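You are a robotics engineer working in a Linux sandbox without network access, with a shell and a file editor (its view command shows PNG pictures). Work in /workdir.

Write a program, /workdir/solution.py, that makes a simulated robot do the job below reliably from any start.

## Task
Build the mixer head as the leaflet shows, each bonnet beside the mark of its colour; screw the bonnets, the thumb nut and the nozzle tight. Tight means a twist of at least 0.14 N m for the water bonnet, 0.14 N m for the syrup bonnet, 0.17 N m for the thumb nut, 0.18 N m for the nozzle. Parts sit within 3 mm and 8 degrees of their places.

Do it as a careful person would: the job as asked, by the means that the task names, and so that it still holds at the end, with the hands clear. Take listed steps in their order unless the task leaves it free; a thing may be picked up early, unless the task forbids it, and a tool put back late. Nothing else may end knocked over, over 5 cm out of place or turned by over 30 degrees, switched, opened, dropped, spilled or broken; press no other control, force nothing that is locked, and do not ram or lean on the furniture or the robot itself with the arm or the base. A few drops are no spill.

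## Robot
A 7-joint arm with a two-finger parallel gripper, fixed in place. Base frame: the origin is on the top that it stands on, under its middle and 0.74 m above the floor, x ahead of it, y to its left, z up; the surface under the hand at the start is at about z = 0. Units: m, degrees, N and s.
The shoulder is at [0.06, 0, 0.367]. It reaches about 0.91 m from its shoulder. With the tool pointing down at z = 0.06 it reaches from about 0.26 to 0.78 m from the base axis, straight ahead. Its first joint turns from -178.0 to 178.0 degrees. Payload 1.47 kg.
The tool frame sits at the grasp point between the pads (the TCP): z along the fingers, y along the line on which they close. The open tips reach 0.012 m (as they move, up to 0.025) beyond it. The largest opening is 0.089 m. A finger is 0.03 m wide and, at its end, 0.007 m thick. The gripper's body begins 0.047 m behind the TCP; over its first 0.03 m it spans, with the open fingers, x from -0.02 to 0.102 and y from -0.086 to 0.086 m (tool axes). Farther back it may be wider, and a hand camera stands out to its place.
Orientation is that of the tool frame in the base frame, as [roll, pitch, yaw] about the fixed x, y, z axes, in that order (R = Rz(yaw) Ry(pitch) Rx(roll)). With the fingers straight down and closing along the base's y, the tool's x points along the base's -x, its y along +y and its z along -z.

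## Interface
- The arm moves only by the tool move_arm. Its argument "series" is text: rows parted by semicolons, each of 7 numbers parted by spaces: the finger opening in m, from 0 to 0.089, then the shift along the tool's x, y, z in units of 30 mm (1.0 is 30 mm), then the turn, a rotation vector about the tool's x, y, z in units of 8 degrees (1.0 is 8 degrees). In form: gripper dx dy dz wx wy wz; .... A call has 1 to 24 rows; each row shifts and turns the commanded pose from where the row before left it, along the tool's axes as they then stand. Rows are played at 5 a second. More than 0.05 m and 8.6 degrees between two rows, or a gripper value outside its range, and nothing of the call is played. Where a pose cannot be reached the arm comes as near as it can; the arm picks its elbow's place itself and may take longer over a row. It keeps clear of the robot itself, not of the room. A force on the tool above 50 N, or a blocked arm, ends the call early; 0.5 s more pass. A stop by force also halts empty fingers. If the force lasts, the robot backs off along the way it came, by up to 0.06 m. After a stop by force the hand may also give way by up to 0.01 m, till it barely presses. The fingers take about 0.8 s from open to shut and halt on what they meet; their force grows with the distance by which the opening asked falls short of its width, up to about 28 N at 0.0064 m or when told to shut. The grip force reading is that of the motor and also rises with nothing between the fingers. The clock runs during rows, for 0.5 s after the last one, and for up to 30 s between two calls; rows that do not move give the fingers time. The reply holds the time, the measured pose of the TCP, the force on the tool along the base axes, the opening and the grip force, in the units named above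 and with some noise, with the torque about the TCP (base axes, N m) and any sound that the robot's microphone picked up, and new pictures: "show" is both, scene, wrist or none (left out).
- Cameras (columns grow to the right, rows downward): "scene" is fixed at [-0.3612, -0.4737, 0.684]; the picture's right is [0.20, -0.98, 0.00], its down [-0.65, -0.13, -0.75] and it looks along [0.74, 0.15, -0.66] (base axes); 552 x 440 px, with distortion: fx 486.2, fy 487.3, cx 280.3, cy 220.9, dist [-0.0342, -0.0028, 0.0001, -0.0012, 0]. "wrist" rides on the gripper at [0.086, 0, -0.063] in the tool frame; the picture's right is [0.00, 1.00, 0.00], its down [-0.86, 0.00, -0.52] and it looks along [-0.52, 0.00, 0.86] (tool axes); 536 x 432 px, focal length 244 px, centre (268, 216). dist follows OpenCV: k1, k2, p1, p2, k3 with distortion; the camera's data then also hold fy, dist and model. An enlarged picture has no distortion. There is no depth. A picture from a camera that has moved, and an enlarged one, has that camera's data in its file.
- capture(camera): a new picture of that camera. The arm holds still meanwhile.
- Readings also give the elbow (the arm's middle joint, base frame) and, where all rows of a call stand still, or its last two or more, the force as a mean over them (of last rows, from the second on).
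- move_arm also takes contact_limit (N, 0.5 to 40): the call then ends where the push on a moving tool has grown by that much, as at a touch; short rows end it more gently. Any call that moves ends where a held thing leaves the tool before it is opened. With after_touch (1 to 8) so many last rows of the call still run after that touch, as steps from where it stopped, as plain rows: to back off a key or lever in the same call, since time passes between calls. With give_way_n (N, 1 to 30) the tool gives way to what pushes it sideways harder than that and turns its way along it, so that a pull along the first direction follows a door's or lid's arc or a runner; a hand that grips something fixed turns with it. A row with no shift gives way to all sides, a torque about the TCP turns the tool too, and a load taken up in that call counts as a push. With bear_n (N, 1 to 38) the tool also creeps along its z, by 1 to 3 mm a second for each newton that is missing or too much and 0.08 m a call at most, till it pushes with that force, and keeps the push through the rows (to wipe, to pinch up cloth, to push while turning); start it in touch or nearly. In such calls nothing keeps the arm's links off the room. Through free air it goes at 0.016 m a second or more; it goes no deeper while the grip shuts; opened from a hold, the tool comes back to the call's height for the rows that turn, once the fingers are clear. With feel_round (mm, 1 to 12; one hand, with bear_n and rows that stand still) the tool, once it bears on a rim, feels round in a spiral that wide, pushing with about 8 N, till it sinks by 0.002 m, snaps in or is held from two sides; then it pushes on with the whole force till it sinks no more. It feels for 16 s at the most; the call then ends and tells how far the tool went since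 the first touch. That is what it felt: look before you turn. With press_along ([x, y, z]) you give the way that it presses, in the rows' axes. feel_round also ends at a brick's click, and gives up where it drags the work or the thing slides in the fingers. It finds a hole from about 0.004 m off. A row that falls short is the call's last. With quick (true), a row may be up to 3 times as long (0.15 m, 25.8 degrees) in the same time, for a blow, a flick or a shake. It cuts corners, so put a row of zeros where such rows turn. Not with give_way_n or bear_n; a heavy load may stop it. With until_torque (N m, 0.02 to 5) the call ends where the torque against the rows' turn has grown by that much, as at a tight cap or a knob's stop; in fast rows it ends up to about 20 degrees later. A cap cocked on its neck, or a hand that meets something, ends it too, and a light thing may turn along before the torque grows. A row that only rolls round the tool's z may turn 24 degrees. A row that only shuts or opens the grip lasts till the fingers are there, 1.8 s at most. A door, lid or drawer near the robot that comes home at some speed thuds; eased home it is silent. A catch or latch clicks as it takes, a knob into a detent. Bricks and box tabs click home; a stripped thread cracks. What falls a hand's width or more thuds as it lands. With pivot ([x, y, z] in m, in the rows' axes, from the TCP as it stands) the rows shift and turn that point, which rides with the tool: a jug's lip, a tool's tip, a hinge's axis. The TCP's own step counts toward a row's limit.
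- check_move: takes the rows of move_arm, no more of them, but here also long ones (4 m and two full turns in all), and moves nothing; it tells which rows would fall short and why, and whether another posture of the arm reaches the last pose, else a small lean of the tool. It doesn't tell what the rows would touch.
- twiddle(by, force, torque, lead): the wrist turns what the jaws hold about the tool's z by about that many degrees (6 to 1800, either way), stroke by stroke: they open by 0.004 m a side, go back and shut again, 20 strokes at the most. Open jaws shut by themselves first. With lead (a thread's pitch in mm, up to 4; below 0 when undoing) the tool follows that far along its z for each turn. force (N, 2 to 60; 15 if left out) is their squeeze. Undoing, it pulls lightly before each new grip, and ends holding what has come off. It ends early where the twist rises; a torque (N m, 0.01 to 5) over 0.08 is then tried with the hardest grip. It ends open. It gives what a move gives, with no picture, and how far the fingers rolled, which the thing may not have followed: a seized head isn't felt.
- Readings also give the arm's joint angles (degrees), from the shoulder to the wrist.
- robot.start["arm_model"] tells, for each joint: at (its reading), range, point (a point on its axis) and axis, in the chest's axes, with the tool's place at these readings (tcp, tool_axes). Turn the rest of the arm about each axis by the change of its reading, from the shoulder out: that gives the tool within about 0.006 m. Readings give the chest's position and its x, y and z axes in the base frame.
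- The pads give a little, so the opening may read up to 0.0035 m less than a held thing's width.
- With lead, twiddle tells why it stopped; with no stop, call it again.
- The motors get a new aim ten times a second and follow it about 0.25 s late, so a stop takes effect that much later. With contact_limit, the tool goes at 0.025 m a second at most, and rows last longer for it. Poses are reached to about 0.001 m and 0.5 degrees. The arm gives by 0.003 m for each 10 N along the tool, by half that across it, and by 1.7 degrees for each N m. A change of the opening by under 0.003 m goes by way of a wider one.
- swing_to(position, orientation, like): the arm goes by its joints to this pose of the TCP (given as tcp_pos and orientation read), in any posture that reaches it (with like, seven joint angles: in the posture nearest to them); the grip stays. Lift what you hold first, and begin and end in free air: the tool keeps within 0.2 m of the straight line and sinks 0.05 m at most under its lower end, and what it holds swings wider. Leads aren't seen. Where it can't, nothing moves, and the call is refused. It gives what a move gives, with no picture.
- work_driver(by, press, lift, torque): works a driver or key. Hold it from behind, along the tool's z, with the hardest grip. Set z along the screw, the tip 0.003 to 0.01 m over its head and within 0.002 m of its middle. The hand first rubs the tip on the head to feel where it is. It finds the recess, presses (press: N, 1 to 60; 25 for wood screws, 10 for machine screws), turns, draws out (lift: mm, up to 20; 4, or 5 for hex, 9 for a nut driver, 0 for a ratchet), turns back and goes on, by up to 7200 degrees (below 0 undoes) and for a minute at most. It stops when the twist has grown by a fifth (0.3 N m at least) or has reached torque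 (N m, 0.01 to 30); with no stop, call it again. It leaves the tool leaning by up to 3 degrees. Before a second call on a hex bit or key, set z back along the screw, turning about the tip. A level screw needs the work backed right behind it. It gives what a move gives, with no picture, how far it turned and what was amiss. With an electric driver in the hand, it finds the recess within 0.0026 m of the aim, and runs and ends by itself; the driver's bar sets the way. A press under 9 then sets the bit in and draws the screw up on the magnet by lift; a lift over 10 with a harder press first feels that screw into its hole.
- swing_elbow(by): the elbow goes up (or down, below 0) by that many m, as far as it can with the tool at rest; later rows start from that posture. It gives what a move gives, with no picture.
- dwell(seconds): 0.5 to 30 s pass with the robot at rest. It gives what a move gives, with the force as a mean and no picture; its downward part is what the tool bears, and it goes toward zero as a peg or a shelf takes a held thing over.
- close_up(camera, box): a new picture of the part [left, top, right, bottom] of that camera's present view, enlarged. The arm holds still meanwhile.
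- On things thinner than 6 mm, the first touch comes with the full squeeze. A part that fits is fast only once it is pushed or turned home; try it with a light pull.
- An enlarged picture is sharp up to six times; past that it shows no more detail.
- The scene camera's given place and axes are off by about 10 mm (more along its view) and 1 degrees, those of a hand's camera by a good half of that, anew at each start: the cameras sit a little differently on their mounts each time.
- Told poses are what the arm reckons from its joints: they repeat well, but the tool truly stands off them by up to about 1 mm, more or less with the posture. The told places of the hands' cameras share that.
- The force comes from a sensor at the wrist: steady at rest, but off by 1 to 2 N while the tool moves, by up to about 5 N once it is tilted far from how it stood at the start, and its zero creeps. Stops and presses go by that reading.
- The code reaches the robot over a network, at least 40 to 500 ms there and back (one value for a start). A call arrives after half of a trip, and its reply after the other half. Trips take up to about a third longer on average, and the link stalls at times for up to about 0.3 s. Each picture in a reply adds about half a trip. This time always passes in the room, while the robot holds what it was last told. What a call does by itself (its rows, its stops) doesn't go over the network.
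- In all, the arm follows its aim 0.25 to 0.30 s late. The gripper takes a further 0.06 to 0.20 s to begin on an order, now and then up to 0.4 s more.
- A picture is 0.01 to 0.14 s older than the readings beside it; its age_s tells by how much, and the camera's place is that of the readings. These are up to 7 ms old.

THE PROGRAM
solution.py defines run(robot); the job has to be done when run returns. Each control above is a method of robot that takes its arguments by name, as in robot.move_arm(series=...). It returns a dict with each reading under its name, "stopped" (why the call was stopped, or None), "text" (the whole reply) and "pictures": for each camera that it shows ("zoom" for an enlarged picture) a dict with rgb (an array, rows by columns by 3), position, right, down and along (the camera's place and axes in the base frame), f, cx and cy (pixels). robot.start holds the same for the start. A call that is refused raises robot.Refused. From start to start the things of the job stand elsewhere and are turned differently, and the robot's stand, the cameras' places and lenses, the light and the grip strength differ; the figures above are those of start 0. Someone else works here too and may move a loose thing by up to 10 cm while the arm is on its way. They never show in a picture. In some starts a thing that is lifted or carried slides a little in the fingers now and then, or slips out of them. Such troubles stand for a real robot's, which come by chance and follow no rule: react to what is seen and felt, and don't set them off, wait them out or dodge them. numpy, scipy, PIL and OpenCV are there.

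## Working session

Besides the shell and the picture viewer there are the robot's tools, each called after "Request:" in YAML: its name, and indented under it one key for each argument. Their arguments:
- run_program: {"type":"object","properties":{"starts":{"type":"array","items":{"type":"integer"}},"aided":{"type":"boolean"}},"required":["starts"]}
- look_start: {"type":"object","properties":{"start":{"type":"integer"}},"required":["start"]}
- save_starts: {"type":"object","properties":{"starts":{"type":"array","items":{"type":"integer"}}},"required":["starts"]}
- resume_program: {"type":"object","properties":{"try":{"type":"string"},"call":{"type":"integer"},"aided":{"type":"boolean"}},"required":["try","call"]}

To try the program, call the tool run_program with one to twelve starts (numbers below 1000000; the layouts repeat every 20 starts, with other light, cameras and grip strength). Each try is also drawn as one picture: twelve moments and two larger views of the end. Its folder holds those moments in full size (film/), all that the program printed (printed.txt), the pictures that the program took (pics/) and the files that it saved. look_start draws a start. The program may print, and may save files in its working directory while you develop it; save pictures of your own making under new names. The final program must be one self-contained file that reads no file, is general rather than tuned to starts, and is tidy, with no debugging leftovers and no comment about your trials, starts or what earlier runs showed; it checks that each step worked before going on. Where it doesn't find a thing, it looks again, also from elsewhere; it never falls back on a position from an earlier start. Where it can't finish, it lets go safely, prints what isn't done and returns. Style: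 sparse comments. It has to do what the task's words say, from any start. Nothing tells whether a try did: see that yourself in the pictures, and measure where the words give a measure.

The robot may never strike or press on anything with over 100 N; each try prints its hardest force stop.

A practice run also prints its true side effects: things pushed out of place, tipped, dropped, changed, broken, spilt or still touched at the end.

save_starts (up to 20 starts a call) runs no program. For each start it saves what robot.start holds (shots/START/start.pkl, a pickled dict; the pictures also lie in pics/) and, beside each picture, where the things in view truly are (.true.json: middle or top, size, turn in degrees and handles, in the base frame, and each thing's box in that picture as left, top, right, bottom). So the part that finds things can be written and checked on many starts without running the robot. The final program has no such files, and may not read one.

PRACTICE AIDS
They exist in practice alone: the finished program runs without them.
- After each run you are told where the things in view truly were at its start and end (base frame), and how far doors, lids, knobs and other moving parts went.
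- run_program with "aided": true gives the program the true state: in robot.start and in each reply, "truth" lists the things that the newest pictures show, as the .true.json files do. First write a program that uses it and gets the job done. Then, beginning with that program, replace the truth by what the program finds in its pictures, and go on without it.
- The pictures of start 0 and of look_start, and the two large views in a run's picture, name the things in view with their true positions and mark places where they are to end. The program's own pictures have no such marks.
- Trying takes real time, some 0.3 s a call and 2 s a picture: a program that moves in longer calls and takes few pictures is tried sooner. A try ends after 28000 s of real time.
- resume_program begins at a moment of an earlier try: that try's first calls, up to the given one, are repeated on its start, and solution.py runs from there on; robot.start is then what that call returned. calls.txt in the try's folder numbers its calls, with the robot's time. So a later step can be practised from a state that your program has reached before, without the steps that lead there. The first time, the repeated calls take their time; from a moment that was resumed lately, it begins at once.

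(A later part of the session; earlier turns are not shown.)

```bash
cd /workdir; cat src/f_parts.py src/e_shapes.py
```

```text
# ---------------------------------------------------------------- the parts and their seats

LEANS = (0, 15, -15, 30, -30, 45, -45, 60, -60, 75, -75, 90, -90, 110, -110, 130, -130)


class Hold:
    """A way to grip a part, in mm: the width between the pads, the points half-way between them that should lie
    on them, and what share of these is enough. The fingers close along the axes' y."""

    def __init__(self, width, band, enough, axes=np.eye(3), leans=LEANS):
        self.width, self.band, self.enough, self.axes, self.leans = width * MM, band * MM, enough, axes, leans
        self.endwise = axes[1, 1] < 0.5


def holds_of(shape, bands):
    """The holds across a part, each between two heights and with its width there, and last the hold by its ends."""
    if isinstance(shape, Plate):
        (low, high, width), = bands
        return [Hold(width, grid(span(-34, 34, 2), [0], np.linspace(low, high, 9)), 0.35),
                Hold(2 * shape.hull[:, 0].max() / MM, grid([0], span(-8, 8, 2), np.linspace(low, high, 9)), 0.8, about("z", 90))]
    holds = [Hold(width, grid([0], [0], np.linspace(low, high, 21)), min(1.0, 20 / (high - low))) for low, high, width in bands]
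    rim = ring(0, 0, shape.height / 2 / MM, 0.9 * shape.outer[[0, -1], 1].min() / MM, 24)[:, :3]
    return holds + [Hold(shape.height / MM, rim, 0.5, about("x", 90), (0,))]


class Kind:
    """A sort of part: its shape, where it is gripped (best first), the tilts at which it can rest,
    and its colour as log ratios of red and of blue to green."""

    def __init__(self, name, shape, bands, tilts, colour=(0, 0), count=1, two_way=False):
        self.name, self.shape, self.holds, self.tilts = name, shape, holds_of(shape, bands), tilts
        self.colour, self.count, self.two_way = np.array(colour), count, two_way
        self.size = np.linalg.norm(shape.hull - shape.middle, axis=1).max()
        across = np.linspace(-shape.radius, shape.radius, 21)
        flesh = grid(across, across, np.linspace(0.05, 0.95, 7) * shape.height)
        flesh = flesh[shape.contains(flesh)]
        self.flesh = flesh[np.random.default_rng(0).permutation(len(flesh))[:40]]

    def rests(self):
        """The ways in which the part can be turned when at rest."""
        turns = []
        for tilt in self.tilts:
            headings = span(0, 170 if self.two_way else 350, 10) if tilt % 180 or isinstance(self.shape, Plate) else [0]
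            turns += [about("z", way) @ about("y", tilt) for way in headings]
        return turns

    def depth(self, R):
        """How far the middle is above the lowest point."""
        return -((self.shape.hull - self.shape.middle) @ R[2]).min()


VALVE, LEAFLET = Valve(), Leaflet()
BLACK_BOARD = Board(100, 100, [(x, y, r) for x, r in ((-60, 9.8), (0, 6.3), (60, 8.3)) for y in (0, -50)])
GREY_BOARD = Board(110, 100, [(0, 55, 8.3)], [(-68, -55, 6, 33)] + [(x, -62, 4, 16) for x in (15, 45, 75)])
CAP = Round([(0, 15.9), (0.6, 16.5), (55.5, 16.5), (57, 15)], [(0, 13.65), (0.6, 13.05), (52, 13.05)],
            [ring(0, 0, 30.5, 16.5, 20)] + [stroke((x, y, 33), (x, y, 52), 6) for x, y in ring(0, 0, 0, 16.5, 12)[:, :2]])
SLEEVE = Kind("sleeve", Round([(0, 8.4), (0.6, 9), (33.4, 9), (34, 8.4)], [(0, 6.7), (0.6, 6.1), (33.4, 6.1), (34, 6.7)]),
              [(0, 34, 18)], (0, 90), (0.02, -0.04), 2, True)
PISTON = Kind("piston", Round([(0, 4.35), (1.2, 5.55), (26, 5.55), (26, 7.5), (26.5, 8), (34.9, 8), (35.4, 7.5), (35.4, 3.6),
                               (42.2, 3.6), (43.4, 2.4)]), [(26, 35.4, 16), (2, 24, 11.1)], (0, 85), (0.44, 0.1), 2)
SPRING = Kind("spring", Round([(0, 7), (20, 7)], [(0, 5.5), (20, 5.5)], [ring(0, 0, z, 7, 16) for z in span(2.5, 17.5, 2.5)]),
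              [(0, 20, 14)], (0, 90), count=2, two_way=True)
WATER = Kind("water bonnet", CAP, [(0, 56, 33)], (0, 90, 180), (-0.45, 0.52))
SYRUP = Kind("syrup bonnet", CAP, [(0, 56, 33)], (0, 90, 180), (1.14, 0.08))
COIL = Kind("coil", Round([(0, 15.35), (0.6, 15.95), (3.4, 15.95), (3.4, 15.45), (26.6, 15.45), (26.6, 15.95), (29.4, 15.95),
                           (30, 15.35)], [(0, 6.1), (0.6, 5.5), (29.4, 5.5), (30, 6.1)]), [(0, 30, 32)], (0, 90), (0.5, -0.35), 2, True)
YOKE = Kind("yoke", Plate(39.9, 11.85, 4, [(-24, 5.85), (0, 3.85), (24, 5.85)]), [(0, 4, 24)], (0,), two_way=True)
NUT = Kind("thumb nut", Round([(0, 7.1), (0.6, 7.7), (5, 7.7), (5, 11.9), (5.6, 12.5), (15.4, 12.5), (16, 11.9)],
                              [(0, 3.9), (0.6, 3.3), (15.4, 3.3), (16, 3.9)]), [(5, 16, 24.5)], (0, 90, 180), (0.25, -0.99))
SEAL = Kind("seal", Round([(0, 26.4), (0.6, 27), (4.4, 27), (5, 26.4)], [(0, 22), (5, 22)]), [(0, 5, 54)], (0,), (0.77, -0.41),
            two_way=True)
DIFFUSER = Kind("diffuser", Round([(0, 6.3), (1, 7.3), (11, 7.3), (11, 16), (12, 17), (19.8, 17), (20.8, 16), (20.8, 7),
                                   (40, 7), (42, 5.1)]), [(22, 40, 14), (12, 20, 34)], (0, 45, 90, 116))
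NOZZLE = Kind("nozzle", Round([(0, 26.1), (16, 26.1), (17.8, 24.85), (39.5, 24.85), (68.1, 21), (70, 19.2)],
                              [(0, 22), (40, 22), (67.9, 17), (70, 19.2)]), [(18, 42, 52)], (0, 90, 180), (0.05, -0.09))
PLAIN = (YOKE, NOZZLE, SLEEVE, SPRING)
KINDS = (WATER, SYRUP, SEAL, NUT, PISTON, COIL, DIFFUSER) + PLAIN


class Thread:
    """The twist that makes it tight (N m); the foot's height where it starts, its pitch, and the finger tips' height above the foot (mm)."""

    def __init__(self, torque, start, pitch, tips):
        self.torque, self.start, self.pitch, self.tips = torque, start, pitch, tips


class Seat:
    """Where a part goes: the height of its foot when home and when it first meets something, and how far it may drop (mm)."""

    def __init__(self, kind, place, home, entry, drop=0.0, thread=None):
        self.kind, self.place, self.home, self.entry, self.drop, self.thread = kind, place, home, entry, drop, thread
        self.rest = thread.start if thread else home
        self.thing, self.body, self.done = None, None, False

    def pose(self, height):
        return self.body @ frame(p=np.array([*self.place, height]) * MM)


def seats():
    """The steps of the leaflet, in their order."""
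    sockets = [(s * SOCKET[0], SOCKET[1]) for s in (-1, 1)]
    stud = (0, POST[1])
    return [*[Seat(SLEEVE, place, 28, SOCKET_TOP, drop=5) for place in sockets],
            *[Seat(PISTON, place, 36, 62, drop=2) for place in sockets],
            *[Seat(SPRING, place, 71.3, 79.4) for place in sockets],
            *[Seat(kind, place, DECK, 91.4, thread=Thread(0.14, 45.2, 2, 30)) for kind, place in zip((WATER, SYRUP), sockets)],
            *[Seat(COIL, (s * POST[0], POST[1]), DECK, POST_TOP) for s in (-1, 1)],
            Seat(YOKE, stud, 70, STUD_TOP, drop=2),
            Seat(NUT, stud, 74, STUD_TOP, thread=Thread(0.17, 81.1, 1.25, 8.5)),
            Seat(SEAL, BOSS, DECK, BOSS_TOP, drop=1.5),
            Seat(DIFFUSER, BOSS, DECK, BOSS_TOP),
            Seat(NOZZLE, BOSS, 45, 83, thread=Thread(0.18, 49, 2, 24))]


class Thing:
    def __init__(self, kind, pose, sure=False):
        self.kind, self.pose, self.sure = kind, pose, sure
        self.hold, self.in_hand, self.fitted, self.failures, self.moves = kind.holds[0], None, False, 0, 0

    @property
    def middle(self):
        return apply(self.pose, self.kind.shape.middle)

    def solids(self):
        return self.kind.shape.solids(self.pose)

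    def balls(self, pose):
        points = apply(pose, self.kind.shape.hull)
        return np.c_[points, np.zeros(len(points))]


def turned_over(shape, pose):
    return pose @ frame(about("x", 180), UP * shape.height)


def levelled(shape, pose):
    """The same pose of a round part, spun so that its y is level."""
    if isinstance(shape, Plate):
        return pose
    axis = pose[:3, 2]
    return frame(about("z", heading(axis)) @ about("y", angle(axis, UP)), pose[:3, 3])


# ---------------------------------------------------------------- the parts' shapes

BOARD, RAIL = 12.0, 20.0


class Shape:
    """What is common to the parts; a part's frame has its origin at the foot and z up as it is to be fitted."""

    marks = np.zeros((0, 6))

    def seen(self, points, eye):
        rays = unit(eye - points)
        steps = np.r_[0.3 * MM, 0.8 * MM, np.arange(1.5 * MM, np.hypot(self.height, 2 * self.radius), 2 * MM)]
        return ~self.contains(points[:, None] + steps[:, None] * rays[:, None]).any(1)

    def outline(self, pose, eye, step, marked=False):
        """Points and tangents, in the part's frame, of the edges that show from the eye; step is their spacing."""
        eye = apply(inverse(pose), eye)
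        curves = np.vstack([self.curves(eye, step), self.marks if marked else Shape.marks])
        return curves[self.seen(curves[:, :3], eye)]

    @property
    def middle(self):
        return UP * self.height / 2


class Round(Shape):
    """A turned part, from its outer and inner profile as heights and radii in mm; marks are lines on its surface."""

    def __init__(self, outer, inner=(), marks=()):
        self.marks = in_metres(Shape.marks, *marks)
        self.outer, self.inner = np.array(outer) * MM, np.array(inner).reshape(-1, 2) * MM
        self.height, self.radius = self.outer[-1, 0], self.outer[:, 1].max()
        self.spins = span(0, 345, 15)
        self.hull = np.vstack([ring(0, 0, z, r, 12)[:, :3] for z, r in self.outer[np.diff(self.outer[:, 1], prepend=0) >= 0]])
        self.rings, self.drums = [], []
        for (z0, r0), (z1, r1) in zip(outer, outer[1:]):
            if z1 - z0 > 2:
                merged = self.drums and abs(self.drums[-1][0] - r0) < 1.5
                radius, low, _ = self.drums.pop() if merged else (0, max(0, z0 - 1.2), 0)
                self.drums.append((max(radius, r0, r1), low, min(outer[-1][0], z1 + (2 if z1 + 2 >= outer[-1][0] else 0.6))))
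        for profile in (self.outer, self.inner):
            if len(profile):
                slopes = heading(np.vstack([[0, 1], np.abs(np.diff(profile, axis=0)), [0, 1]]))
                self.rings += [corner for corner, bend in zip(profile, np.diff(slopes)) if abs(bend) > 20]

    def solids(self, pose):
        return [drum(pose, 0, 0, *sizes) for sizes in self.drums]

    def contains(self, p):
        z, r = p[..., 2], np.hypot(p[..., 0], p[..., 1])
        bore = np.interp(z, *self.inner.T, left=-1, right=-1) if len(self.inner) else -1
        return (z > 2e-5) & (z < self.height - 2e-5) & (r < np.interp(z, *self.outer.T) - 5e-5) & (r > bore + 5e-5)

    def curves(self, eye, step):
        curves = [ring(0, 0, z, r, int(2 * np.pi * r / step) + 4) for z, r in self.rings]
        for (z0, r0), (z1, r1) in zip(self.outer, self.outer[1:]):
            if z1 - z0 > 2 * MM:
                lean = (r0 + (r1 - r0) * (eye[2] - z0) / (z1 - z0)) / max(np.hypot(*eye[:2]), 1e-6)
                for side in (-1, 1) if abs(lean) < 1 else ():
                    way = about("z", heading(eye) + side * np.degrees(np.arccos(lean)))[:, 0]
                    curves.append(stroke(way * r0 + UP * z0, way * r1 + UP * z1, step))
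        return np.vstack(curves)


class Plate(Shape):
    """A flat bar with holes along its x."""

    def __init__(self, half_x, half_y, thickness, holes):
        self.half, self.holes = np.array([half_x, half_y]) * MM, np.array(holes) * MM
        self.height, self.radius = thickness * MM, np.linalg.norm(self.half)
        self.spins = np.array([0.0, 180.0])
        self.hull = grid(np.linspace(-half_x, half_x, 7), (-half_y, half_y), (0, thickness)) * MM

    def solids(self, pose):
        return [Solid(pose @ frame(p=self.middle), (*self.half, self.height / 2))]

    def contains(self, p):
        inside = (np.abs(p[..., :2]) < self.half - 5e-5).all(-1) & (p[..., 2] > 2e-5) & (p[..., 2] < self.height - 2e-5)
        for x, r in self.holes:
            inside &= np.hypot(p[..., 0] - x, p[..., 1]) > r + 5e-5
        return inside

    def curves(self, eye, step):
        curves = []
        for z in (0, self.height):
            curves += [ring(x, 0, z, r, int(2 * np.pi * r / step) + 4) for x, r in self.holes]
            curves.append(rectangle(0, 0, z, *self.half, step, 4 * MM))
        return np.vstack(curves)


class Valve(Shape):
    """The body's deck with its labels, sockets, boss and posts."""

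    height, radius = 2 * DECK * MM, 15 * MM

    def __init__(self):
        socket = Round([(0, 12.5), (9.4, 12.5), (10, 11.9)], [(0, 9.4), (9.4, 9.4), (10, 10)])
        boss = Round([(0, 21), (11.4, 21), (12, 20.4)], [(0, 7.7), (11.4, 7.7), (12, 8.3)])
        post = Round([(0, 4.9), (38.5, 4.9), (40, 3.4)])
        self.pieces = [(boss, BOSS), (Round([(0, 2.95), (49, 2.95), (50, 2)]), (0, POST[1]))]
        self.pieces += [(piece, (s * x, y)) for s in (-1, 1) for piece, (x, y) in ((socket, SOCKET), (post, POST))]

    def outline(self, pose, eye, step):
        curves = [in_metres(rectangle(s * LABEL[0], LABEL[1], DECK + 0.45, *LABEL[2:], step / MM)) for s in (-1, 1)]
        for piece, place in self.pieces:
            shift = np.array([*place, DECK]) * MM
            curve = piece.outline(pose @ frame(p=shift), eye, step)
            curves.append(curve[curve[:, 2] > MM] + np.r_[shift, 0, 0, 0])
        return np.vstack(curves)


class Board(Shape):
    """A parts board with its holes and rails, in mm."""

    height, radius = BOARD * MM, 30 * MM

    def __init__(self, half_x, half_y, holes, rails=()):
        self.half, self.holes, self.rails = (half_x, half_y), holes, rails

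    def solids(self, pose):
        pieces = [(0, 0, *self.half, BOARD)] + [(*rail, RAIL) for rail in self.rails]
        return [block(pose, (x - a, x + a), (y - b, y + b), (0, top)) for x, y, a, b, top in pieces]

    def outline(self, pose, eye, step):
        return in_metres(rectangle(0, 0, BOARD - 0.3, *self.half, step / MM, 8),
                         *[ring(x, y, BOARD, r, int(6 * r * MM / step) + 4) for x, y, r in self.holes],
                         *[rectangle(x, y, RAIL - 0.3, a, b, step / MM) for x, y, a, b in self.rails])


class Leaflet(Shape):
    """The leaflet on its stand, from the middle of its lower edge."""

    height, radius, half, slope = 0.0, 60 * MM, (210, 0), 0.62

    def solids(self, pose):
        return [block(pose, (-220, 220), (self.slope * z - 8, 200), (z, z + 20)) for z in range(0, 280, 20)]

    def outline(self, pose, eye, step):
        return in_metres(stroke((-210, 0, 1), (210, 0, 1), step / MM),
                         *[stroke((x, 0, 1), (x, 40 * self.slope, 41), step / MM) for x in (-210, 210)])


def showing(shape, pose, view, solids, step):
    """The part's outline as far as nothing hides it in the view."""
    curve = shape.outline(pose, view.eye, step)
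    points = apply(pose, curve[:, :3])
    return curve[view.inside(view.project(points)) & ~hidden(points, view.eye, [*solids, *view.hand])]


def fit_pose(shape, pose, views, solids, axes, slack, reaches=(1.6, 1.0, 0.6, 0.35)):
    """Moves a part's pose onto the edges in the views; slack is its freedom along and about the axes (mm, degrees)."""
    pivot = frame(axes, apply(pose, shape.middle))
    slack = np.r_[np.array(slack[:3]) * MM, np.radians(slack[3:])]

    def posed(x):
        return pivot @ nudge(x) @ inverse(pivot) @ pose

    def residuals(x):
        T = posed(x)
        return np.concatenate([((view.project(apply(T, points)) - pixels) * normals).sum(1) * weights
                               for view, points, pixels, normals, weights in seen]), x / slack

    x = np.zeros(6)
    for reach in reaches:
        T, seen = posed(x), []
        for view in views:
            pixel = view.pixel(pivot[:3, 3])
            curve = showing(shape, T, view, solids, max(3 * pixel, shape.radius / 10))
            if len(curve) and pixel > 0:
                width = max(1.5, round(2 * reach * MM / pixel) / 2)
                pixels, normals, weights = view.edges(*placed(T, curve), width)
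                seen.append((view, curve[:, :3], pixels, normals, weights / width))
        if seen:
            x = solve(residuals, x, 0.25)
    return posed(x)
```

```bash
cd /workdir; cat src/h_cell.py src/b_arm.py; cat dev/t28.py; cat tmp/d1.txt tmp/d2.txt | grep -v "^ok" | head -40
```

```text
# ---------------------------------------------------------------- moving about and looking

OVERHEAD = 0.085
ALOFT = np.array([-15, 0, 130, 0, 65])
DETOURS = np.random.default_rng(0).normal(size=(200, 7)) * [30, 30, 20, 30, 20, 30, 0] * np.linspace(0.3, 1.3, 200)[:, None]


class Cell:
    """The arm, its hand camera and what is known of the bench."""

    def __init__(self, robot):
        self.robot, self.arm = robot, Arm(robot)
        picture = robot.start["pictures"]["wrist"]
        self.native = Lens(inverse(self.arm.pose) @ camera_pose(picture), picture["f"],
                           (picture["cx"], picture["cy"]), picture["rgb"].shape[1::-1])
        self.mount, self.drift = np.eye(4), np.zeros(3)
        self.body, self.furniture, self.things, self.held, self.spoilt = None, [], [], None, []

    @property
    def seat(self):
        return self.native.pose @ self.mount

    def solids(self, but=()):
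        loose = [solid for thing in self.things if thing is not self.held and thing not in but for solid in thing.solids()]
        return STAND + self.furniture + loose

    def balls(self):
        """The hand as it is now, with what it holds."""
        return np.vstack([hand_balls(self.arm.opening)] + [thing.balls(thing.in_hand) for thing in [self.held] if thing])

    def room(self, poses, balls, but=(), joints=None, limit=0.03):
        """How far the hand and the arm stay from everything at each pose."""
        points, solids = apply(poses, balls[:, :3]), self.solids(but)
        least = np.minimum(clearance(points, balls[:, 3], solids, limit), (points[..., 2] - balls[:, 3]).min(1))
        if joints is not None:
            points = arm_balls(joints)
            least = np.minimum(least, np.minimum(clearance(points, 0.055, solids, limit), points[..., 2].min(1) - 0.055))
        return least

    def lowest(self, poses):
        balls = self.balls()
        return (apply(poses, balls[:, :3])[..., 2] - balls[:, 3]).min(-1)

    def mishaps(self, poses):
        """How often something has gone wrong with the hand at about these poses."""
        return sum((Rotation.from_matrix(pose[:3, :3].T @ poses[:, :3, :3]).magnitude() < 0.5) * (gap(poses, pose) < 0.075)
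                   for pose in self.spoilt)

    def opens_out(self, poses, joints):
        room = self.room(poses, self.balls(), joints=joints)
        return room.min() >= min(room[0] - MM, 0.015)

    def raised(self, pose, height):
        """A pose at that height or above it with a free straight way to the given one, or None."""
        if pose[2, 3] > height - 0.01:
            return pose
        inward = unit((SHOULDER - pose[:3, 3]) * [1, 1, 0])
        for aside in (0, 0.03, -0.04, 0.07, -0.1):
            way = UP * (height - pose[2, 3]) + inward * aside
            poses = np.array([moved(pose, step * way) for step in np.linspace(0, 1, 25)])
            joints, reached = posture(poses)
            if reached.all() and np.abs(np.diff(joints, axis=0)).max() < 8 and self.opens_out(poses, joints):
                return poses[-1]
        return None

    def lifted(self, joints, height):
        """A list with a posture, if there is one, that has the hand at that height and a free swing to the given one."""
        options = joints + grid([0], span(-36, 0, 3), [0], span(-30, 15, 3), [0], span(-20, 30, 5), [0])
        options = options[((options > np.minimum(JOINT_LOW, joints - 1)) & (options < np.maximum(JOINT_HIGH, joints + 1))).all(1)]
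        poses, pose = forward(options)[0], forward(joints)[0][0]
        high = np.flatnonzero(poses[:, 2, 3] > height)
        cost = gap(poses[high], pose) + 0.002 * angle(poses[high, :3, 2], pose[:3, 2])
        for option in options[high[np.argsort(cost)[:200:5]]]:
            path = between(joints, option)
            if self.opens_out(forward(path)[0], path) and self.lowest(forward(path)[0]).argmin() == 0:
                return [option]
        return []

    def rise(self, height):
        """Lifts the hand, in a straight line where it can."""
        pose = self.raised(self.arm.aim, height)
        if pose is None:
            for joints in self.lifted(self.arm.joints, height):
                trace("lifted", joints)
                self.heed(self.arm.swing(joints))
        elif pose is not self.arm.aim:
            self.heed(self.arm.line(pose))

    def clear_route(self, finish, choices):
        """Postures for swings that pass over everything to the finish, or None; the choices begin with the plainest."""
        start = self.arm.joints
        ways = [[np.r_[via[0], ALOFT, via[6]] for share in shares for via in [start + share * (finish - start)]]
                for shares in ([], [0.5], [0], [1], [0, 1])]
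        ways += [[via] for via in (start + finish) / 2 + DETOURS if ((via > JOINT_LOW) & (via < JOINT_HIGH)).all()]
        for route in [way + [finish] for way in ways[choices]]:
            joints = np.vstack([between(a, b) for a, b in zip([start] + route, route)])
            poses = forward(joints)[0]
            if self.lowest(poses).min() > OVERHEAD:
                room = self.room(poses, self.balls(), joints=joints)
                need = np.minimum(*[room[end] - MM + 0.15 * gap(poses, poses[end]) for end in (0, -1)])
                if (room >= np.minimum(need, 0.018)).all():
                    return route
        return None

    def travel(self, goal):
        """Goes up as far as needed, swings over and comes down."""
        finish, refusals = posture(goal)[0][0], 0
        for height in (0, 0.14, 0.18, 0.23, 0.3, 0.4):
            above = self.raised(goal, height)
            over = (self.lifted(finish, height) + [finish], goal) if above is None else (list(posture(above)[0]), above)
            for lift, (tail, end) in ((0, ([finish], goal)), (0, over), (height, ([finish], goal)), (height, over)):
                if refusals > 3:
                    break
                self.rise(lift)
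                route = self.clear_route(tail[0], slice(refusals, 1 if lift < 0.15 else 5 if lift < 0.35 else None))
                if route:
                    route += tail[1:]
                    trace("via" if len(route) > 1 else None, len(route), len(tail))
                    try:
                        stopped = next(filter(None, (self.arm.swing(joints, end if joints is route[-1] else None) for joints in route)), None)
                    except Trouble:
                        refusals += 1
                        continue
                    self.heed(stopped)
                    return None if end is goal else self.descend(goal)
        self.spoilt.append(goal)
        raise Trouble("no clear way")

    def descend(self, goal):
        """Comes straight down, feeling its way where loose things could stand."""
        low, way = OVERHEAD - self.lowest(goal), self.arm.aim[:3, 3] - goal[:3, 3]
        if way[2] > low + 0.005:
            self.heed(self.arm.line(moved(goal, way * max(low, 0) / way[2]), step=0.02))
        if low > 0:
            self.heed(self.arm.line(goal, step=0.005, contact_limit=8))

    def heed(self, stopped):
        if stopped:
            raise Trouble(f"the arm was stopped: {stopped}")

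    def sight(self, target, distance, slant=0, toward=None, roll=None, thing=None):
        """A free pose whose camera looks at the target, about slant degrees off the vertical."""
        yaw, pitch, side, scale = grid(span(0, 340, 20), (-30, -15, 0, 15, 27, 42, 57), (-25, 0, 25), (1, 1.25)).T
        R = about("z", yaw) @ DOWN @ about("y", pitch) @ about("x", side)
        look = R @ self.seat[:3, :3] @ unit(np.array([0, -0.08, 1]))
        poses = frame(R, target - look * (distance * scale)[:, None] - R @ self.seat[:3, 3])
        joints, reached = posture(poses)
        cost = ((angle(look, -UP) - slant) / 15) ** 2 + 6 * (scale - 1) + (joints[:, 4] / 70) ** 2
        cost += np.abs((joints - self.arm.joints) * [1.5, 1.5, 0, 1, 1, 1, 0.8]).max(1) / 60
        cost += 10 * self.mishaps(poses)
        reached &= self.lowest(poses) > OVERHEAD + 0.01
        if toward is not None:
            cost += (angle(-look * [1, 1, 0], toward) / 40) ** 2
        if roll is not None:
            cost += ((joints[:, 6] - roll) / 20) ** 2 + (side / 20) ** 2
        order = np.flatnonzero(reached)[np.argsort(cost[reached])]
        best = np.inf, None
        for i in order[:150]:
            if cost[i] < best[0] and self.room(poses[i:i + 1], self.balls(), joints=joints[i:i + 1])[0] > 0.02:
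                if thing:
                    eye = (poses[i] @ self.seat)[:3, 3]
                    cost[i] += 25 * hidden(apply(thing.pose, thing.kind.flesh), eye, self.solids([thing])).mean()
                best = min(best, (cost[i], i))
        if best[1] is None:
            raise Trouble("no place to look from")
        return poses[best[1]]

    def shoot(self, points, least=0.0):
        """An enlarged picture that holds the points."""
        lens = self.native
        pixels = Lens(self.arm.pose @ self.seat, lens.f, lens.middle, lens.size).project(points)
        low, high = pixels.min(0), pixels.max(0)
        half = lens.size / 2 * np.clip(max(((high - low) / lens.size).max(), least), 1 / 6, 0.95)
        middle = np.clip((low + high) / 2, half, lens.size - half)
        box = np.clip(np.r_[middle - half, middle + half], 0, np.tile(lens.size, 2))
        try:
            picture = self.robot.close_up(camera="wrist", box=box.tolist())["pictures"]["zoom"]
        except self.robot.Refused as refusal:
            raise Trouble(f"no picture: {refusal}")
        picture = dict(picture, position=picture["position"] - self.drift)
        tool = camera_pose(picture) @ inverse(lens.pose)
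        view = View(picture, self.mount, finger_solids(tool, self.arm.opening))
        view.tool, view.aim = tool, self.arm.aim
        return view

    def tie(self, views):
        """The camera's told places stand a little off the poses that the arm is sent to; takes that out of the views."""
        terms = np.vstack([np.hstack([np.eye(3), view.told[:3, :3]]) for view in views] + [0.7 * np.eye(3, 6)])
        gaps = np.concatenate([view.told[:3, 3] - view.aim[:3, 3] for view in views] + [-0.7 * self.drift])
        drift, arm = np.linalg.lstsq(terms, gaps, rcond=None)[0].reshape(2, 3)
        R = Rotation.from_matrix([view.aim[:3, :3].T @ view.told[:3, :3] for view in views]).mean().as_matrix()
        self.native.pose, self.drift = frame(R, R @ arm), self.drift + drift
        trace("tied", self.drift / MM, R @ arm / MM, drift=self.drift, native=self.native.pose)
        for view in views:
            view.told = moved(view.told, -drift)

    def around(self, point, radius):
        """Corners of a square that faces the camera."""
        axes = (self.arm.pose @ self.seat)[:3, :2]
        return point + grid((-radius, radius), (-0.8 * radius, 0.8 * radius)) @ axes.T


def leaflet_zone(body):
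    """Where the leaflet may stand, till it has been seen."""
    return [block(body, (-360, 360), (170 + 0.4 * z, 600), (z, z + 55)) for z in range(0, 270, 55)]


def wall(body):
    """The wall behind the leaflet and the robot."""
    return block(body, (-1500, 1500), (max(430, inverse(body)[1, 3] / MM + 150), 1500), (0, 1500))


# ---------------------------------------------------------------- the arm

class Arm:
    def __init__(self, robot):
        self.robot, self.state, self.grip = robot, robot.start, FULL_OPEN
        self.aim = self.pose

    @property
    def pose(self):
        R = Rotation.from_euler("xyz", self.state["orientation"], degrees=True).as_matrix()
        return frame(R, self.state["tcp_pos"])

    @property
    def joints(self):
        return np.array(self.state["joint angles"], float)

    @property
    def opening(self):
        return self.state["opening"]

    def call(self, name, **arguments):
        try:
            self.state = getattr(self.robot, name)(**arguments)
        except self.robot.Refused as refusal:
            raise Trouble(f"{name} was refused: {refusal}")
        self.aim = self.pose
        return self.state["stopped"]

    def arrived(self, goal):
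        """Rows go on from the commanded pose, which the arm misses a little; tells why it stopped, if it did."""
        stopped = self.state["stopped"]
        if "measured" not in (stopped or "") and np.abs(goal - self.pose)[:3, :3].max() < 0.02 and gap(goal, self.pose) < 2.5 * MM:
            self.aim = goal
        return stopped

    def rows(self, start, goal, step=0.04):
        shift = goal[:3, 3] - start[:3, 3]
        spin = Rotation.from_matrix(start[:3, :3].T @ goal[:3, :3]).as_rotvec()
        n = int(max(1, np.ceil(np.linalg.norm(shift) / step), np.ceil(np.degrees(np.linalg.norm(spin)) / 8)))
        return [[self.grip, *((start[:3, :3] @ turn(spin * i / n)).T @ shift / n / 0.03), *(np.degrees(spin) / n / 8)]
                for i in range(n)]

    def still(self, count=1):
        return [[self.grip, 0, 0, 0, 0, 0, 0]] * count

    def play(self, rows, **options):
        for i in range(0, len(rows), 24):
            series = ";".join(" ".join(f"{value:.5f}" for value in row) for row in rows[i:i + 24])
            if self.call("move_arm", series=series, **options):
                break
        return self.state["stopped"]

    def line(self, *goals, step=0.04, **options):
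        """Straight moves through the goals; tells why they were stopped, if they were."""
        starts = (self.aim,) + goals
        stopped = self.play([row for a, b in zip(starts, goals) for row in self.rows(a, b, step)], **options)
        way = unit((goals[-1] - starts[-2])[:3, 3]) * bool(stopped)
        return self.arrived(moved(goals[-1], way * ((self.pose - goals[-1])[:3, 3] @ way)))

    def swing(self, joints, goal=None, splits=3):
        """Goes by the joints, in halves where the arm finds no way at once."""
        goal = forward(joints)[0][0] if goal is None else goal
        angles = Rotation.from_matrix(goal[:3, :3]).as_euler("xyz", degrees=True)
        try:
            self.call("swing_to", position=goal[:3, 3].tolist(), orientation=angles.tolist(), like=joints.tolist())
        except Trouble:
            if not splits:
                raise
            return self.swing((self.joints + joints) / 2, None, splits - 1) or self.swing(joints, goal, splits - 1)
        return self.arrived(goal)

        self.grip = float(np.clip(opening, 0, FULL_OPEN))
        self.line(self.aim)

    def roll(self, degrees):
        count = int(abs(degrees) / 24) + 1
        return self.play([[self.grip, 0, 0, 0, 0, 0, degrees / count / 8]] * count)

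    def ease(self, goal, limit=5):
        """Goes to the goal, slowly at the end, and stops at a touch; gives how far short it ended."""
        back = self.aim[:3, 3] - goal[:3, 3]
        if np.linalg.norm(back) < 8 * MM or not self.line(moved(goal, 6 * MM * unit(back)), step=0.005, contact_limit=limit):
            self.line(goal, step=0.0015, contact_limit=limit)
        return gap(self.pose, goal)
"""offline drop test: t28.py seed n"""
from state import *
import sys,re,time
rng=np.random.default_rng(int(sys.argv[1]))
names=[d.split('/')[-1] for d in sorted(glob.glob('/workdir/runs/01[57]_start*')) if len(re.findall('=====',open(d+'/trace.txt').read()))==15]
def free(b,t,pose):
    pts=np.vstack([apply(pose,t.kind.shape.hull),apply(pose,t.kind.flesh)]); return clearance(pts[None],0,b.solids([t]))[0]>-.4*MM
def solve_(b,t,seat):
    o=''
    for k in range(5):
        st,tg=b.plan(t,seat); th=t
        for other in sorted(b.loose(),key=lambda x:np.linalg.norm(x.middle-t.middle))[1:4]:
            if st is None and np.linalg.norm(other.middle-t.middle)<.13: (st,tg),th=b.plan(other,None),other
        if st is None: return o+' FAIL'
        o+=' %s%s%d/%.1f'%('n'*(th is not t),'' if tg is None else 'U' if tg[0][2,2]>.5 else 'R',th.kind.holds.index(st.hold),st.cost)
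        if tg is None: return o
        th.pose=tg[0]; th.moves+=1
    return o+' LOOP'
if __name__=='__main__':
  for it in range(int(sys.argv[2])):
    name=names[rng.integers(len(names))]; marks=[int(m) for m in re.findall(r'\[(\d+) p\d+ \d+s\] =====',open('/workdir/runs/%s/trace.txt'%name).read())]; i=rng.integers(15)
    r,b,S=builder(name,marks[i]); seat=S[i]; c=[t for t in b.loose() if t.kind is seat.kind]
    if not c: continue
    t=c[0]; k=t.kind
    for _ in range(200):
        u=rng.uniform(0,1.15); p=t.middle+min(u,1)*(seat.pose(0)[:3,3]-t.middle)+rng.normal(0,.04,3); tilt=rng.choice([x for x in k.tilts for _ in range(1 if x%180==0 else 3)]); R=about('z',rng.uniform(0,360))@about('y',tilt)
        g=b.ground(p[None],k)[0]; pose=frame(R,g+UP*k.depth(R)-R@k.shape.middle)
        if free(b,t,pose) and -.2<apply(inverse(b.body),g)[1]<.3: break
    else: continue
    if tilt%180 and k not in(NUT,DIFFUSER):
        way=R[:,1]*rng.choice([-1,1])*MM
        for _ in range(int(rng.uniform(0,150))):
            nxt=moved(pose,way)
            if not free(b,t,nxt) or apply(inverse(b.body),nxt[:3,3])[1]<-.19 or b.ground(apply(nxt,k.shape.middle)[None],k)[0,2]!=g[2]: break
            pose=nxt
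    t.pose=pose; m=apply(inverse(b.body),t.middle)/MM; t0=time.time(); d=clearance(apply(pose,k.flesh)[None],0,[s for s in b.solids([t]) if s.top>g[2]+1e-4])[0]/MM; o=solve_(b,t,seat)
    print(name[-3:],marks[i],i,k.name,tilt,m.round(),'hd %.0f'%(heading(R[:,2])-heading(b.body[:3,0])),'r%.2f'%np.hypot(*(t.middle-SHOULDER)[:2]),'d%.0f'%d,o,'%.0fs'%(time.time()-t0),flush=True)
    if 'FAIL' in o or 'LOOP' in o: pickle.dump((name,marks[i],i,pose),open('/workdir/tmp/drop_%s_%d.pkl'%(sys.argv[1],it),'wb'))
113 271 7 syrup bonnet 180 [20.  7. 67.] hd -197 r0.56 d2  R0/0.1 0/0.4 5s
112 115 3 piston 85 [ -91. -147.    7.] hd -142 r0.59 d-0  0/0.2 1s
116 149 4 spring 90 [34. 61. 47.] hd -226 r0.30 d12  0/4.4 8s
111 439 11 thumb nut 180 [ 250. -106.    7.] hd 51 r0.41 d22  nU0/0.0 nU0/0.1 nU0/0.0 nU0/0.0 nU0/0.0 LOOP 10s
111 512 12 seal 0 [ 59. -20.  42.] hd 180 r0.40 d1  0/0.7 0s
104 406 11 thumb nut 90 [-3. 90. 12.] hd 180 r0.47 d10  R1/0.0 0/0.0 5s
105 420 11 thumb nut 90 [84.  6. 52.] hd 4 r0.40 d6  0/1.0 3s
100 192 6 water bonnet 90 [-256. -119.   28.] hd 155 r0.38 d30  0/0.9 1s
109 328 9 coil 90 [303.  59.  27.] hd -109 r0.71 d22  0/0.3 0s
105 63 1 sleeve 90 [51.  3. 49.] hd -188 r0.35 d3  R1/0.8 0/0.7 10s
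110 328 8 coil 90 [ 152. -110.   15.] hd -23 r0.35 d5  0/1.4 5s
100 477 13 diffuser 45 [ 101. -123.   19.] hd -178 r0.58 d30  0/0.7 1s
105 174 4 spring 90 [-176.  -65.    7.] hd -200 r0.40 d2  R0/1.3 0/1.2 4s
113 118 2 piston 85 [-27. -78.   7.] hd -5 r0.55 d2  R2/1.0 0/1.1 8s
102 172 5 spring 90 [27. 29. 47.] hd 13 r0.50 d0  R1/0.4 0/0.6 11s
108 382 10 yoke 0 [144.  17.   2.] hd -135 r0.29 d10  0/1.6 1s
106 192 6 water bonnet 90 [-143.  -99.   16.] hd 52 r0.30 d6  0/1.0 1s
108 193 6 water bonnet 0 [-356.  115.   29.] hd -135 r0.72 d21  0/0.3 0s
116 506 14 nozzle 180 [ -52. -120.    4.] hd 4 r0.47 d28  R0/1.1 0/0.0 3s
104 115 3 piston 0 [-201.   92.   22.] hd 45 r0.26 d10  0/0.8 0s
102 40 0 sleeve 0 [-230.  109.   17.] hd -90 r0.64 d22  0/0.0 0s
109 301 8 coil 90 [25. 86. 15.] hd -26 r0.43 d3  0/2.5 6s
116 69 1 sleeve 90 [-114.  -54.    9.] hd -78 r0.45 d0  R1/1.3 U0/0.4 0/0.0 12s
115 423 11 thumb nut 90 [78. 17. 52.] hd -64 r0.51 d11  R1/0.4 0/0.0 6s
110 200 6 water bonnet 90 [-157.   18.   16.] hd -86 r0.68 d15  0/0.7 0s
116 149 4 spring 90 [-5. 82.  7.] hd -61 r0.33 d2  0/1.6 6s
107 134 4 spring 90 [-311.  -45.   19.] hd 46 r0.31 d30  0/1.1 3s
111 512 12 seal 0 [73. 33. 42.] hd 180 r0.35 d6  0/0.7 0s
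106 603 14 nozzle 90 [157.  79.  25.] hd -111 r0.61 d4  0/0.5 1s
114 142 4 spring 90 [-128.   -6.   16.] hd -41 r0.63 d26  0/0.4 2s
102 349 9 coil 90 [ 180. -116.   27.] hd -109 r0.38 d15  0/0.0 0s
114 367 9 coil 90 [224. -91.  15.] hd -35 r0.33 d30  0/0.2 1s
100 508 14 nozzle 180 [-15.  91.   5.] hd -3 r0.36 d4  FAIL 3s
106 242 7 syrup bonnet 0 [-140.   54.   29.] hd 0 r0.32 d14  0/0.2 0s
107 367 8 coil 0 [-45. 113.  15.] hd 0 r0.46 d30  0/0.0 0s
105 226 6 water bonnet 180 [-250.  136.   27.] hd -103 r0.37 d30  R0/0.0 0/0.3 3s
107 159 5 spring 90 [-223. -102.    7.] hd 49 r0.49 d2  R0/3.9 0/0.6 7s
116 354 10 yoke 0 [209.  19.  14.] hd -90 r0.56 d18  U1/1.5 0/0.7 10s
115 146 3 piston 0 [ 7. 13. 62.] hd -45 r0.52 d13  0/0.0 0s
105 63 1 sleeve 90 [93. 11. 49.] hd -113 r0.39 d11  0/0.3 3s
```

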